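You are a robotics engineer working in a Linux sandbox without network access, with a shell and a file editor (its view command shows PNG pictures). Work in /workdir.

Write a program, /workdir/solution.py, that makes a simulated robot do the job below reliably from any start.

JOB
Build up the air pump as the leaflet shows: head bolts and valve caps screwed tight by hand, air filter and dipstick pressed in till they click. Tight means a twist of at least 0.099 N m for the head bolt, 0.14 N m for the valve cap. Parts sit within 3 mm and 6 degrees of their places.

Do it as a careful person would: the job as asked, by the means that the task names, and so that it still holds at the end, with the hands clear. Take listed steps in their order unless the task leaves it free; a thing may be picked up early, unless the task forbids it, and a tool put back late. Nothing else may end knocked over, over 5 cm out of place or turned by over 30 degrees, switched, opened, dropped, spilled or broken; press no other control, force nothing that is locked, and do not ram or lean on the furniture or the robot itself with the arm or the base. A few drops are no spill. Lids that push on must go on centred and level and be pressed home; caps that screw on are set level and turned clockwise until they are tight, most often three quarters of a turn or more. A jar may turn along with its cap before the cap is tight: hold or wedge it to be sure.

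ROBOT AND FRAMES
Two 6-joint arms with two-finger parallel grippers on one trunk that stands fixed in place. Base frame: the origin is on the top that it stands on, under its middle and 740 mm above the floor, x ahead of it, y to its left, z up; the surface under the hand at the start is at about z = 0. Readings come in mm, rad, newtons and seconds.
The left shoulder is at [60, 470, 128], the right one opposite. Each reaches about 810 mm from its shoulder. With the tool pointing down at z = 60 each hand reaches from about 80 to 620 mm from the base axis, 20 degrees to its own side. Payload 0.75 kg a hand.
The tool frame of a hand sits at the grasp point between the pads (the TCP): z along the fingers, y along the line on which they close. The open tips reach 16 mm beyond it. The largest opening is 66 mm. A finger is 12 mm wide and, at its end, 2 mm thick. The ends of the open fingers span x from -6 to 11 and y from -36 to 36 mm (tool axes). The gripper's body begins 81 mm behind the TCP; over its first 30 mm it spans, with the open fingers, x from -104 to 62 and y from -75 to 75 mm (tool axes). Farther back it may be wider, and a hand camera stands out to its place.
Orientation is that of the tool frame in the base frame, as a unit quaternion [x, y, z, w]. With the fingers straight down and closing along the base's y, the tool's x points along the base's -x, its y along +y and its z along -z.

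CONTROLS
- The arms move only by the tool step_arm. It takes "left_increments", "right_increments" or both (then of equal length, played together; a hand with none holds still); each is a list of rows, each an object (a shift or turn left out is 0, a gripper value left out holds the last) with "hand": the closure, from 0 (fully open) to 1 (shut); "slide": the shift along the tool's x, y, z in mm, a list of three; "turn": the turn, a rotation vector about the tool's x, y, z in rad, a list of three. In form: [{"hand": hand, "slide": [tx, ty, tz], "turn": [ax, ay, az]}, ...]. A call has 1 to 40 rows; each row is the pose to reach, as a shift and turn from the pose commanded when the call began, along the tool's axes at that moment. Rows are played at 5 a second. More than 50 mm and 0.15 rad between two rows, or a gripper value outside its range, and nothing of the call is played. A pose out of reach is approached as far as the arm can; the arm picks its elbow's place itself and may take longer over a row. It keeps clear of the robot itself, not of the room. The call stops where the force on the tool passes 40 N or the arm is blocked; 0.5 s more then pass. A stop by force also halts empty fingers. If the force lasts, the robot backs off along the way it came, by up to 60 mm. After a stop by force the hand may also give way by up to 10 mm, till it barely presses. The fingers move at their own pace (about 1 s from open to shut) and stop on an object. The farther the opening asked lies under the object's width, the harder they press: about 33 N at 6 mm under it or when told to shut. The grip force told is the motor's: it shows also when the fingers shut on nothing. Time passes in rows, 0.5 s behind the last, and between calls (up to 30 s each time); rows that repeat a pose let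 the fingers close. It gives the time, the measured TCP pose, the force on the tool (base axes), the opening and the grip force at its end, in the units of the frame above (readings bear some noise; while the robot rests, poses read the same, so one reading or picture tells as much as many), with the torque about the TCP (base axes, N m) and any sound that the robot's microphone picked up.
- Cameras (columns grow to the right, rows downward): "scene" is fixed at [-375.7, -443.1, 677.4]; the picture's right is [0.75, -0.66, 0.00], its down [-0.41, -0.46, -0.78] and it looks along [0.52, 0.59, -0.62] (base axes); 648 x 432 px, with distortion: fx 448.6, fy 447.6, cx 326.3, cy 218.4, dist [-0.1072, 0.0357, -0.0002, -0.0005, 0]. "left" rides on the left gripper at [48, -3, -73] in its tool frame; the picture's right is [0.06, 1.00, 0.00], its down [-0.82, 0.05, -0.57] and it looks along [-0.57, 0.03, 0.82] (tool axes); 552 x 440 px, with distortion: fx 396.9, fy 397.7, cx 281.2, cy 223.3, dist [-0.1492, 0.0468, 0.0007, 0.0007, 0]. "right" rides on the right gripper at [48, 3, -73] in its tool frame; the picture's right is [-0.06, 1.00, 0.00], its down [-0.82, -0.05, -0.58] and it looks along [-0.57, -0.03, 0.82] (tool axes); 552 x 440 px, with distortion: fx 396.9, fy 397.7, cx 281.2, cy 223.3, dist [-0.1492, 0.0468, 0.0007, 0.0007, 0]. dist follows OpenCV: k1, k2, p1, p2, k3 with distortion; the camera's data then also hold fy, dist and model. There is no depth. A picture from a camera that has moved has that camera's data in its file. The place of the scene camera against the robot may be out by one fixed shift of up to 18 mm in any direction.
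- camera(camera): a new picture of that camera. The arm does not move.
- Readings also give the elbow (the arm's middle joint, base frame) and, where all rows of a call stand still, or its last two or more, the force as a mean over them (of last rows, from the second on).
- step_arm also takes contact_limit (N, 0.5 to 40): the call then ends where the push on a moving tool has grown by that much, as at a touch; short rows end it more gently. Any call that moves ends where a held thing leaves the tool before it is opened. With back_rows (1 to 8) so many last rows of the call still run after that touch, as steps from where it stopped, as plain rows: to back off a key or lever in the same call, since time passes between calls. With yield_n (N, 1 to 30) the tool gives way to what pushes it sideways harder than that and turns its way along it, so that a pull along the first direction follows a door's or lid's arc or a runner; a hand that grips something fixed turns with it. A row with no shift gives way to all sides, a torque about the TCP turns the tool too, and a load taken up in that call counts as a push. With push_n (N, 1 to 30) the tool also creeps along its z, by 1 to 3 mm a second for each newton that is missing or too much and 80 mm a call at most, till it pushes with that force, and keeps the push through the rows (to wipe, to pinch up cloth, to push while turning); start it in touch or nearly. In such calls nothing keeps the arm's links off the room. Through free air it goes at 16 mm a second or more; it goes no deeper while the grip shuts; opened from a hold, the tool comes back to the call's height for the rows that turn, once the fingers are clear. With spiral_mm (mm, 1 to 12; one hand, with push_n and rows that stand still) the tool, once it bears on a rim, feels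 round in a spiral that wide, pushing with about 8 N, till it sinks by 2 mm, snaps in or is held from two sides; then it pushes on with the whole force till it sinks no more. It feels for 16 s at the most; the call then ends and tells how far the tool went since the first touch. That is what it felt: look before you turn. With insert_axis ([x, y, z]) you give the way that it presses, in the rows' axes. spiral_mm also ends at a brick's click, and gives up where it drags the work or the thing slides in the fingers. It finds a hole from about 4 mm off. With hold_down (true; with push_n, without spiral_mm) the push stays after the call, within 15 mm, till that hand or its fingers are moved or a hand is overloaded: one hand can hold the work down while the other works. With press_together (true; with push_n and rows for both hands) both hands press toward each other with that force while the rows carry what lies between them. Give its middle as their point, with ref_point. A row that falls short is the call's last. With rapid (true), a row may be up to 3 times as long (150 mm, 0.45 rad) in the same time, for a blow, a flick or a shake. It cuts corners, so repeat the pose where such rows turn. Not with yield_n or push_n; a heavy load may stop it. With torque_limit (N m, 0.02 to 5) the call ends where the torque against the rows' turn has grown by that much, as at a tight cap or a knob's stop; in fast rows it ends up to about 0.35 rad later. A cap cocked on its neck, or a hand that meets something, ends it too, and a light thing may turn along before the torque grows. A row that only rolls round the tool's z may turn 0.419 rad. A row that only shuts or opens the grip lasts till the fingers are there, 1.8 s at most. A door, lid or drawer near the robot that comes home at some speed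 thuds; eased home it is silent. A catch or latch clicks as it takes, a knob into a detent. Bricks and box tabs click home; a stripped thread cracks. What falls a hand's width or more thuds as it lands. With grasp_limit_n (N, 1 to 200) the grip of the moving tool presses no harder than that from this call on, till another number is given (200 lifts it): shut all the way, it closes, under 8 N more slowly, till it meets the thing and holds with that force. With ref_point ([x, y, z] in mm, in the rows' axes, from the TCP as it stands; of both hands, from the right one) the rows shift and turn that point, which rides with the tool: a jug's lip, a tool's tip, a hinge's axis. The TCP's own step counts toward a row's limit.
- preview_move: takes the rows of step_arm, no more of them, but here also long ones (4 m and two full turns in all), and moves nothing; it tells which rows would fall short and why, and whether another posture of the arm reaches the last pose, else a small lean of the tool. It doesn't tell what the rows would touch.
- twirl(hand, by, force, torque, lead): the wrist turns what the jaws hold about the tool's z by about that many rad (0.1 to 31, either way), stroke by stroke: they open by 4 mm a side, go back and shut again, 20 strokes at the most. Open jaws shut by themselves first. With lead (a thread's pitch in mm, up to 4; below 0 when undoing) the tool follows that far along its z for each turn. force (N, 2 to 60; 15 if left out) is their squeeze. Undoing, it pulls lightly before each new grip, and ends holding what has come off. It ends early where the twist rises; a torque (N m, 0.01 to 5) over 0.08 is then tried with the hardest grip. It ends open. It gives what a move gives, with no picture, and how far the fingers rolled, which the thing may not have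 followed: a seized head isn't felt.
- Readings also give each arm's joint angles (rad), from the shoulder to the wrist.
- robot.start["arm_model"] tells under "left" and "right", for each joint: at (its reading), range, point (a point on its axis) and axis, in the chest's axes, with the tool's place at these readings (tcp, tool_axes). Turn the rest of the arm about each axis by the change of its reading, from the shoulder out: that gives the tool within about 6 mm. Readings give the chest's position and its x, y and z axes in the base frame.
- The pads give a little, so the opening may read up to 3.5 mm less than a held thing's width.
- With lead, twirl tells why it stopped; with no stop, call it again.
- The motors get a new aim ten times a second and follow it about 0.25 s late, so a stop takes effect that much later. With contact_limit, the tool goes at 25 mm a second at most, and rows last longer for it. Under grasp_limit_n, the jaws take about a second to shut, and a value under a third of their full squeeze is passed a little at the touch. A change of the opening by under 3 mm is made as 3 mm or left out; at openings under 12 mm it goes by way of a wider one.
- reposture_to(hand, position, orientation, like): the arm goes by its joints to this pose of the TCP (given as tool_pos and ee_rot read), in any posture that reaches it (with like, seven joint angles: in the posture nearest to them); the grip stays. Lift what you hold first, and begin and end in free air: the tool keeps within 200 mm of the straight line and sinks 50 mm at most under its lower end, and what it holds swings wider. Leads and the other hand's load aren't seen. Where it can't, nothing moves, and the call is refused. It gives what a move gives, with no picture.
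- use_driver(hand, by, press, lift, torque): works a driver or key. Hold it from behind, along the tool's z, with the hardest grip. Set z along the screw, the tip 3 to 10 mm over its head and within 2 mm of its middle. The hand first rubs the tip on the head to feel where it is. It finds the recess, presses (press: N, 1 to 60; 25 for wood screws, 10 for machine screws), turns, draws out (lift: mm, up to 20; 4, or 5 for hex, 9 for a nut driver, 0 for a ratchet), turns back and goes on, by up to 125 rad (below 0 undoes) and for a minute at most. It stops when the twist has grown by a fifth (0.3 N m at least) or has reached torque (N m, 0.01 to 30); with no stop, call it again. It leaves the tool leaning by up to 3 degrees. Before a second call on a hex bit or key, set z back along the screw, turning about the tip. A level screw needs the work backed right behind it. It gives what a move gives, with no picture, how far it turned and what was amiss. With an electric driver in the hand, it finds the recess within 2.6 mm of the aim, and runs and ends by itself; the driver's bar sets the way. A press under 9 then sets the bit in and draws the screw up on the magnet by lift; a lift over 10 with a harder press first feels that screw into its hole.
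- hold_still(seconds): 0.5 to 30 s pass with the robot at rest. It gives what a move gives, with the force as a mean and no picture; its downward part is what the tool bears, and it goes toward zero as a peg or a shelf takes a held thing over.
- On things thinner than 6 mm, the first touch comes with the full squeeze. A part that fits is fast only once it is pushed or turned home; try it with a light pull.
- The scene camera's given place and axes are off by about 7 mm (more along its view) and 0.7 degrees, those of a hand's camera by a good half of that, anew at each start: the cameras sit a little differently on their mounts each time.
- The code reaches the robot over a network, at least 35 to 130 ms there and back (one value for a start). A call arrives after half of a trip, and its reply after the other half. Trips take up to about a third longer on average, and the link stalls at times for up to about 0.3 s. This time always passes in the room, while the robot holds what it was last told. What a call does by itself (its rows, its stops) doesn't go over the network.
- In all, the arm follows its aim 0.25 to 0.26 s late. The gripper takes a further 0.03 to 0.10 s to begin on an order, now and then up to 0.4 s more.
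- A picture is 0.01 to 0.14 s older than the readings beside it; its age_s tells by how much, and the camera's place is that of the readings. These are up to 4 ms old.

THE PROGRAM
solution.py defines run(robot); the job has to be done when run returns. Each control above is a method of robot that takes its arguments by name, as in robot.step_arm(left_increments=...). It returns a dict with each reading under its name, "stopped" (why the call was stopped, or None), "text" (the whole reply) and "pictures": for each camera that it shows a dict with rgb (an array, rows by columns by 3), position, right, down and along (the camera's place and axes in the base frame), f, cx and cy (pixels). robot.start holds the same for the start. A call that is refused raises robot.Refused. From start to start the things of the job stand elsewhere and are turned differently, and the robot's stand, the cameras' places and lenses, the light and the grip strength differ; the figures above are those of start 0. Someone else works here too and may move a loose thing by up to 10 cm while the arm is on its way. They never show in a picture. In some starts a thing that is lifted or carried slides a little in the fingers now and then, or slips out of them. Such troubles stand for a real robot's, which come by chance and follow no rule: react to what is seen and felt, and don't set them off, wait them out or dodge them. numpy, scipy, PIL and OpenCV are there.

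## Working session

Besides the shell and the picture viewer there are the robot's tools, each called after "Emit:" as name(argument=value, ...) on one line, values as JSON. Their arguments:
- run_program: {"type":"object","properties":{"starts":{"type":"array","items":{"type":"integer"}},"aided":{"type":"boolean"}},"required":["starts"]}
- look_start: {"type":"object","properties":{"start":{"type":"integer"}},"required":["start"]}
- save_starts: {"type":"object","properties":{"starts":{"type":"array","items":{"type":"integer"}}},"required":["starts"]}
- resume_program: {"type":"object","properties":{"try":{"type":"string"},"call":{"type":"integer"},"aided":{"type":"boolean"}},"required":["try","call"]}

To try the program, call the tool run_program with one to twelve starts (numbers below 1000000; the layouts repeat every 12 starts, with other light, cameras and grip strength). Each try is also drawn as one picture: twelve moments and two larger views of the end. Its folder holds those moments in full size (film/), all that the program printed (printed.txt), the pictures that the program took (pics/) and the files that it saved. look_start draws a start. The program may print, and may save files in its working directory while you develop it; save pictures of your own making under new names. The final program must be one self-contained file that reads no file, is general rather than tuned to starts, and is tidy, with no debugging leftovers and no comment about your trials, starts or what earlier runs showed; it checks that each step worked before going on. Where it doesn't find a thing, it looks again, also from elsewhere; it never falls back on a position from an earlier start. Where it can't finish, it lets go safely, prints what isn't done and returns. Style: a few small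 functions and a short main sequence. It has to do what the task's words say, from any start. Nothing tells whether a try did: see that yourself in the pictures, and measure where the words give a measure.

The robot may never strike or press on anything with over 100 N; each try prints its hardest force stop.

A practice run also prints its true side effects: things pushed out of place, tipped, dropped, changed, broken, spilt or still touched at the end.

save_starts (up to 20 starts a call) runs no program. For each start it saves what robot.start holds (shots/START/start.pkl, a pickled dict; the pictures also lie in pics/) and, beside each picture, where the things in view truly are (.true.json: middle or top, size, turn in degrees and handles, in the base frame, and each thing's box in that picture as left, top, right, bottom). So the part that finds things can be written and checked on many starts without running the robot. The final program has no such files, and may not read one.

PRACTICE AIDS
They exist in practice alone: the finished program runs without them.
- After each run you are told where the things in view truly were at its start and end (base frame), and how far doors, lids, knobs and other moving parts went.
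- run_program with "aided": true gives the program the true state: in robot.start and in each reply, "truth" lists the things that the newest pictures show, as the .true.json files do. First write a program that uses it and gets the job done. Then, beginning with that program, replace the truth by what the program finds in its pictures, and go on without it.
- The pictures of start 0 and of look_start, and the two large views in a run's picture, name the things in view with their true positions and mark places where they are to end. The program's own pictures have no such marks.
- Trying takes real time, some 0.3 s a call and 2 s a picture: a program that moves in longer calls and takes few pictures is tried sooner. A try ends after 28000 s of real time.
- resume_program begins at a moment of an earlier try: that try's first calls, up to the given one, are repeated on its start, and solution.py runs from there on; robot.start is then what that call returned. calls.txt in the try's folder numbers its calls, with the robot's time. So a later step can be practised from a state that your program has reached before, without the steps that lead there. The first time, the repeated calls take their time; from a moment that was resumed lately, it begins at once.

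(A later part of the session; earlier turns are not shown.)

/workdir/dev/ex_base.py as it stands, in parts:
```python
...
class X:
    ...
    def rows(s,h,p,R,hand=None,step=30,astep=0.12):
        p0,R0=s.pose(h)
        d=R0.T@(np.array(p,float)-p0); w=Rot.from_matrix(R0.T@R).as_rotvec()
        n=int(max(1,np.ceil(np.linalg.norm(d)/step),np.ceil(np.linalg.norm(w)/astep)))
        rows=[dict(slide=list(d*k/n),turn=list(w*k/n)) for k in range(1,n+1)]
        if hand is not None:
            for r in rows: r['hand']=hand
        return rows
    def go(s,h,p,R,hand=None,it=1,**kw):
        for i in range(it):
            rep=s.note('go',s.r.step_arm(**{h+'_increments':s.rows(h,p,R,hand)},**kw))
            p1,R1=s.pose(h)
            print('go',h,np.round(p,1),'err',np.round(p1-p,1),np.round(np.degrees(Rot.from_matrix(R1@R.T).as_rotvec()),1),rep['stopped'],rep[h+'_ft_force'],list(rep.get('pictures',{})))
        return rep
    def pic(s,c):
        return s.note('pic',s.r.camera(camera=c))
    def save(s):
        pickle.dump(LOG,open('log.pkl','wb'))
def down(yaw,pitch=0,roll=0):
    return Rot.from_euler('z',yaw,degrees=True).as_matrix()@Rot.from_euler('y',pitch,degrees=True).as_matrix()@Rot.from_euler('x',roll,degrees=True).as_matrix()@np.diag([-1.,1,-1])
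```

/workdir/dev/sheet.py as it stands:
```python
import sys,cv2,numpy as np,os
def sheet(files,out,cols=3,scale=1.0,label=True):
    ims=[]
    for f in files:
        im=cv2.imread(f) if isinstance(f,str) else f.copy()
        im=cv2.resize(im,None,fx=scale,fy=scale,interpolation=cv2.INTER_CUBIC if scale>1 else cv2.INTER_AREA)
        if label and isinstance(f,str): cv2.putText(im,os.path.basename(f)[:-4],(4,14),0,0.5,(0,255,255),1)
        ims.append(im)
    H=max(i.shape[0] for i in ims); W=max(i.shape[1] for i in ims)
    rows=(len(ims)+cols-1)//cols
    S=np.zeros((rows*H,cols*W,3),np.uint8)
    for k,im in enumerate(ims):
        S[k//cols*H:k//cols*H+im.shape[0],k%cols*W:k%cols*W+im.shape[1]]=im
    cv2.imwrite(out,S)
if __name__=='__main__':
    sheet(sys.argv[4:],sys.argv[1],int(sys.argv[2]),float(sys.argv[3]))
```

Emit:
run_program(starts=[0])

```text
start 0: the program ran to its end; ended at 335 s after 262 calls; force stops 0; side effects: none; picture: runs/006_start0/film.png
truly, at the start (base frame, mm): piston middle [0.0, 104.0, 17.0], turned -96.0 degrees; piston pin middle [25.0, -100.0, 21.0], turned 1.0 degrees; cylinder barrel middle [24.0, 270.0, 28.0], turned -77.0 degrees; cylinder head middle [148.0, 226.0, 14.0], turned -98.0 degrees; brass valve middle [27.0, -173.0, 7.0], turned -67.0 degrees; valve spring middle [75.0, -56.0, 8.0], turned -68.0 degrees; brass valve middle [103.0, -141.0, 7.0], turned -115.0 degrees; valve spring middle [48.0, -248.0, 8.0], turned -115.0 degrees; head bolt middle [210.0, -131.0, 57.0], turned -90.0 degrees; head bolt middle [210.0, -167.0, 57.0], turned -90.0 degrees; head bolt middle [210.0, -203.0, 57.0], turned -90.0 degrees; head bolt middle [210.0, -239.0, 57.0], turned -90.0 degrees;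 valve cap middle [244.0, -33.0, 11.0], turned -55.0 degrees; valve cap middle [120.0, -198.0, 11.0], turned -68.0 degrees; air filter middle [220.0, 336.0, 50.0], turned -90.0 degrees; dipstick middle [220.0, 274.0, 26.0], turned -90.0 degrees
truly, at the end (base frame, mm): piston middle [0.0, 104.0, 17.0], turned -96.0 degrees; piston pin middle [25.0, -100.0, 21.0], turned 1.0 degrees; cylinder barrel middle [24.0, 270.0, 28.0], turned -77.0 degrees; cylinder head middle [148.0, 226.0, 14.0], turned -98.0 degrees; brass valve middle [27.0, -173.0, 7.0], turned -67.0 degrees; valve spring middle [75.0, -56.0, 8.0], turned -68.0 degrees; brass valve middle [103.0, -141.0, 7.0], turned -115.0 degrees; valve spring middle [48.0, -248.0, 8.0], turned -115.0 degrees; head bolt middle [210.0, -131.0, 57.0], turned -90.0 degrees; head bolt middle [210.0, -167.0, 57.0], turned -90.0 degrees; head bolt middle [210.0, -203.0, 57.0], turned -90.0 degrees; head bolt middle [210.0, -239.0, 57.0], turned -90.0 degrees; valve cap middle [244.0, -33.0, 11.0], turned -55.0 degrees; valve cap middle [120.0, -198.0, 11.0], turned -68.0 degrees; air filter middle [220.0, 336.0, 50.0], turned -90.0 degrees; dipstick middle [220.0, 274.0, 26.0], turned -90.0 degrees
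```

```bash
cd /workdir; grep -v -E "^(chest|left_(j|e|m|op|fi)|right_(j|e|m|op|fi))" runs/006_start0/out.txt
```

```text
left hold 21.1
[[-3.  -2.9 -2.9 -3.1 -3.1 -3.1 -3.1 -3.1 -3.1 -3.1 -3.1 -3.1]
 [ 2.6  2.4  2.2  2.1  2.   1.8  1.7  1.4  1.3  1.2  1.1  1. ]
 [ 1.3  1.4  1.4  1.3  1.4  1.4  1.5  1.4  1.4  1.4  1.4  1.4]]
left zero 30.4
[[-3.1 -3.1 -2.9 -2.9 -2.9 -2.9 -2.9 -2.9 -2.9 -2.9 -2.9 -2.9]
 [ 0.9  0.9  0.7  0.7  0.6  0.6  0.5  0.5  0.4  0.4  0.4  0.3]
 [ 1.4  1.4  1.5  1.5  1.5  1.5  1.5  1.5  1.4  1.4  1.4  1.4]]
left zero5 43.0
[[-2.9 -2.9 -2.9 -3.1 -3.2 -3.2 -3.2 -3.2]
 [ 0.3  0.2  0.2  0.   0.  -0.1 -0.1 -0.1]
 [ 1.3  1.3  1.3  1.4  1.4  1.3  1.3  1.3]]
left corr1 55.6
[[ 0.1 -0.1 -0.4 -0.5 -0.5 -0.5 -0.5 -0.3  0.6  0.7  1.   0.6 -0.1 -0.3]
 [-1.3 -0.2  0.5  0.6  0.7  0.7  0.7  0.1  0.1 -0.2 -1.2  0.  -0.2  1. ]
 [-0.7  0.7  0.   0.   0.   0.1  0.3  1.5  1.6  1.7  1.7 -2.2 -2.2 -1.9]]
left corr0.5 68.2
[[ 1.1  0.7  0.6 -0.2 -0.6 -0.8 -0.9 -0.9 -0.7 -0.7 -0.6  0.   0.3  0.3]
 [-1.7 -1.6 -1.3 -0.4 -0.4  0.7  1.2  1.1  0.3  0.2  0.2  0.2 -0.3 -1.2]
 [-3.3 -3.6 -3.5 -2.  -1.8 -1.3 -0.6 -0.3  1.5  1.7  1.9  2.   1.9  2.1]]
left corr slow 100.1
[[ 0.4 -0.2 -0.3 -0.2 -0.3 -0.4 -0.3  0.1  0.1  0.5  0.2  0.2 -0.1 -0.2]
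 [-1.5  0.3  0.7  0.9  1.2  1.2  0.8 -0.1 -1.  -1.7 -0.2  0.1  1.4  1. ]
 [-2.6 -0.2  0.   0.3  0.8  1.1  1.6  2.   2.   1.3 -3.1 -3.1 -1.4  0.2]]
left desc 124.9
[[ -0.1   0.1   0.1   0.    0.3   0.3   0.2   0.3   0.1   0.3   0.2   0.3   0.3   0.2]
 [  0.5  -0.9  -0.8  -0.7  -0.8  -1.   -1.   -1.7  -1.3  -1.5  -1.8  -1.4  -1.8  -1.5]
 [  0.5   0.2  -2.4  -4.3  -7.1  -9.6 -12.4 -14.2 -16.7 -20.4 -23.6 -26.8 -29.2 -31.9]]
left asc 149.8
[[  0.1  -0.1  -0.4  -0.3  -0.2  -0.4  -0.3  -0.5  -0.4  -0.5  -0.5  -0.2  -0.3  -0.5]
 [ -1.3  -0.2   0.7   0.8   0.4   1.    0.4   0.9   0.7   0.6   0.6   0.6   0.7   0.1]
 [-32.2 -32.4 -30.7 -28.8 -26.3 -24.7 -22.5 -20.7 -17.3 -14.7 -12.7  -9.7  -7.2  -4.1]]
left desc2 160.7
[[ -0.5   0.    0.2   0.    0.2   0.2   0.    0.5   0.1   0.6   0.2   0.1   0.3   0.3]
 [  0.1  -1.3  -1.7  -1.9  -1.6  -1.5  -1.5  -1.8  -1.3  -1.7  -1.   -1.4  -1.7  -1.4]
 [ -3.9  -3.9  -6.2  -8.4 -10.5 -13.4 -15.6 -17.2 -20.3 -22.3 -25.  -26.5 -30.2 -32.5]]
clock: 164.8
left_tool_pos: [155.8, 47.7, 164.4]
left_ft_force: [0.8, -3.0, 1.7]
right_tool_pos: [228.7, -433.6, 279.7]
right_ft_force: [0.2, 0.0, -0.1]
left joints allow a turn about the tool's z of: [2.967, -2.967]
right hold 186.8
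[[ 1.1  1.1  1.1  1.1  1.1  1.1  1.2  1.2  1.2  1.2  1.3  1.3]
 [ 1.1  1.2  1.3  1.3  1.4  1.4  1.5  1.6  1.6  1.6  1.6  1.6]
 [ 0.   0.1  0.1  0.2  0.2  0.2  0.2  0.2  0.1  0.1  0.  -0.1]]
right zero 196.0
[[ 1.2  1.2  1.2  1.2  1.2  1.2  1.2  1.2  1.2  1.2  1.2  1.2]
 [ 1.6  1.7  1.7  1.7  1.7  1.7  1.7  1.8  1.8  1.8  1.8  1.8]
 [-0.1 -0.1 -0.1 -0.2 -0.2 -0.3 -0.3 -0.3 -0.4 -0.4 -0.5 -0.5]]
right zero5 208.6
[[ 1.   1.   1.   1.   1.   1.   1.   1. ]
 [ 1.9  1.9  1.9  2.   2.   2.   2.   2. ]
 [-0.5 -0.6 -0.6 -0.7 -0.8 -0.9 -1.  -1. ]]
right corr1 221.3
[[-1.5  0.5  0.3  0.   0.2  0.2  0.2  0.5  0.5  0.3  0.  -0.1  0.2  0.3]
 [-1.3  1.3  1.2 -0.9 -0.7 -0.7  0.7  0.9  0.9 -0.1 -1.2 -0.3  1.2  0.1]
 [ 5.5  5.  -5.6 -5.5  2.7  2.9  3.1 -2.3 -2.7 -2.7 -0.4  4.3  3.4 -4.9]]
right corr0.5 233.7
[[ 0.8  0.7  0.6  0.6  0.5  0.5  0.4  0.4 -0.9 -1.  -0.9 -0.7 -0.6 -0.6]
 [ 0.8  0.5  0.7  0.4  0.4  0.3  0.3 -0.6 -0.9 -1.  -0.5  0.1  0.6  0.5]
 [10.8  1.8  1.  -1.5 -1.6 -1.6 -1.6 -1.6 -1.5 -0.8  2.3  3.4  3.1  1.2]]
right corr slow 265.7
[[  1.2  -0.1  -0.5  -0.3  -0.6  -0.2  -0.7  -0.8  -0.4   0.2   0.6   0.4   0.2   0.3]
 [  2.5   1.2  -1.2  -0.2   1.1   0.9  -0.1  -1.   -1.1   0.5   1.3   0.1  -1.8  -0.4]
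 [  6.  -11.   -4.5   6.5   2.2  -2.7  -3.9   0.3   1.    5.6   3.1  -6.8  -4.5   6.9]]
right desc 290.5
[[  0.4   0.3   0.5   0.5   0.5   0.3   0.7   0.4   0.6   0.3   0.5   0.7   0.7   0.5]
 [  0.5   0.8   1.3   1.1   1.1   1.5   1.5   1.3   1.5   1.8   1.5   1.4   2.1   1.8]
 [  6.8   3.6   0.6  -3.1  -7.1 -10.8 -12.4 -17.  -19.6 -22.8 -26.  -29.3 -31.1 -34.2]]
right asc 315.4
[[  0.4   0.1   0.2   0.2   0.3   0.    0.3   0.    0.    0.    0.1   0.1   0.   -0.2]
 [  1.4   0.4   0.2   0.2   0.3   0.2   0.5  -0.2   0.4   0.4   0.2   0.    0.   -0.6]
 [-34.1 -32.8 -29.5 -26.5 -23.3 -20.5 -15.5 -15.1  -9.1  -6.5  -2.2   1.8   6.4   8.3]]
right desc2 326.5
[[ -0.1   0.2   0.1   0.3   0.2   0.3   0.3   0.3   0.4   0.2   0.4   0.3   0.3   0.5]
 [ -0.2   0.8   1.1   1.1   1.6   1.1   2.    1.1   1.7   1.8   1.6   1.9   1.9   1.9]
 [  8.8   5.7   3.   -1.5  -4.5  -9.3 -10.6 -16.2 -18.2 -21.7 -25.7 -27.5 -30.9 -34.5]]
clock: 330.6
left_tool_pos: [227.0, 431.3, 282.2]
left_ft_force: [0.3, 0.1, 0.6]
right_tool_pos: [155.2, 51.2, 153.4]
right_ft_force: [0.9, 4.7, 2.0]
right joints allow a turn about the tool's z of: [2.967, -2.967]
```

```bash
cd /workdir; cat dev/ex_base.py > solution.py; cat >> solution.py <<'EOF'
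def run(robot):
    x=X(robot); globals()['print']=lambda *a:None
    try:
        x.go('right',[220,-250,300],down(45)); x.go('right',[200,-200,290],down(90,-55))
        x.go('left',[220,200,300],down(-45))
        for yaw in (-90,-135,-180,0):
            x.go('left',[200,110,190],down(yaw),hand=.7); x.pic('right')
        x.go('left',[220,300,300],down(-45))
        x.go('right',[160,-250,290],down(90,-20))
        x.go('right',[0,-300,200],down(90,-45)); x.pic('right')
        x.go('right',[0,-280,90],down(90,-45)); x.pic('right')
        def prev(h,p,R):
            r=robot.preview_move(**{h+'_increments':x.rows(h,p,R)[-1:]}); return r
        import builtins
        r=prev('right',[-20,-60,20],down(90)); builtins.print(r)
        r=prev('right',[100,-160,20],down(90)); builtins.print(r)
    finally:
        x.save()
EOF
```

```text
(no output)
```

Emit:
run_program(starts=[0])

```text
start 0: the program ran to its end; ended at 22 s after 19 calls; force stops 0; side effects: none; picture: runs/007_start0/film.png
truly, at the start (base frame, mm): piston middle [0.0, 104.0, 17.0], turned -96.0 degrees; piston pin middle [25.0, -100.0, 21.0], turned 1.0 degrees; cylinder barrel middle [24.0, 270.0, 28.0], turned -77.0 degrees; cylinder head middle [148.0, 226.0, 14.0], turned -98.0 degrees; brass valve middle [27.0, -173.0, 7.0], turned -67.0 degrees; valve spring middle [75.0, -56.0, 8.0], turned -68.0 degrees; brass valve middle [103.0, -141.0, 7.0], turned -115.0 degrees; valve spring middle [48.0, -248.0, 8.0], turned -115.0 degrees; head bolt middle [210.0, -131.0, 57.0], turned -90.0 degrees; head bolt middle [210.0, -167.0, 57.0], turned -90.0 degrees; head bolt middle [210.0, -203.0, 57.0], turned -90.0 degrees; head bolt middle [210.0, -239.0, 57.0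], turned -90.0 degrees; valve cap middle [244.0, -33.0, 11.0], turned -55.0 degrees; valve cap middle [120.0, -198.0, 11.0], turned -68.0 degrees; air filter middle [220.0, 336.0, 50.0], turned -90.0 degrees; dipstick middle [220.0, 274.0, 26.0], turned -90.0 degrees
truly, at the end (base frame, mm): piston middle [0.0, 104.0, 17.0], turned -96.0 degrees; piston pin middle [25.0, -100.0, 21.0], turned 1.0 degrees; cylinder barrel middle [24.0, 270.0, 28.0], turned -77.0 degrees; cylinder head middle [148.0, 226.0, 14.0], turned -98.0 degrees; brass valve middle [27.0, -173.0, 7.0], turned -67.0 degrees; valve spring middle [75.0, -56.0, 8.0], turned -68.0 degrees; brass valve middle [103.0, -141.0, 7.0], turned -115.0 degrees; valve spring middle [48.0, -248.0, 8.0], turned -115.0 degrees; head bolt middle [210.0, -131.0, 57.0], turned -90.0 degrees; head bolt middle [210.0, -167.0, 57.0], turned -90.0 degrees; head bolt middle [210.0, -203.0, 57.0], turned -90.0 degrees; head bolt middle [210.0, -239.0, 57.0], turned -90.0 degrees; valve cap middle [244.0, -33.0, 11.0], turned -55.0 degrees; valve cap middle [120.0, -198.0, 11.0], turned -68.0 degrees; air filter middle [220.0, 336.0, 50.0], turned -90.0 degrees; dipstick middle [220.0, 274.0, 26.0], turned -90.0 degrees
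{'stopped': None, 'text': "right hand would fall short: row 1 (row 1: the arm would meet the robot's body; short by 54.0 mm and 0.192 rad; no clear posture reaches the last pose from here; it does with the tool turned by [0.367, -0.367, 0.0] rad about the base axes)", 'right hand would fall short': "row 1 (row 1: the arm would meet the robot's body; short by 54.0 mm and 0.192 rad; no clear posture reaches the last pose from here; it does with the tool turned by [0.367, -0.367, 0.0] rad about the base axes)", 'pictures': {}}
{'stopped': None, 'text': 'every row is in reach', 'every row is in reach': '', 'pictures': {}}
```

```bash
cd /workdir; python3 - <<'EOF'
import sys,glob,cv2,numpy as np
sys.path.insert(0,'dev')
from sheet import sheet
F=[f for f in sorted(glob.glob('runs/007_start0/pics/*.png')) if '000_' not in f]
sheet([cv2.rotate((255*(cv2.imread(f)/255.)**.6).astype(np.uint8),cv2.ROTATE_180) for f in F],'v/a.png',3,1)
EOF
```

```text
(no output)
```

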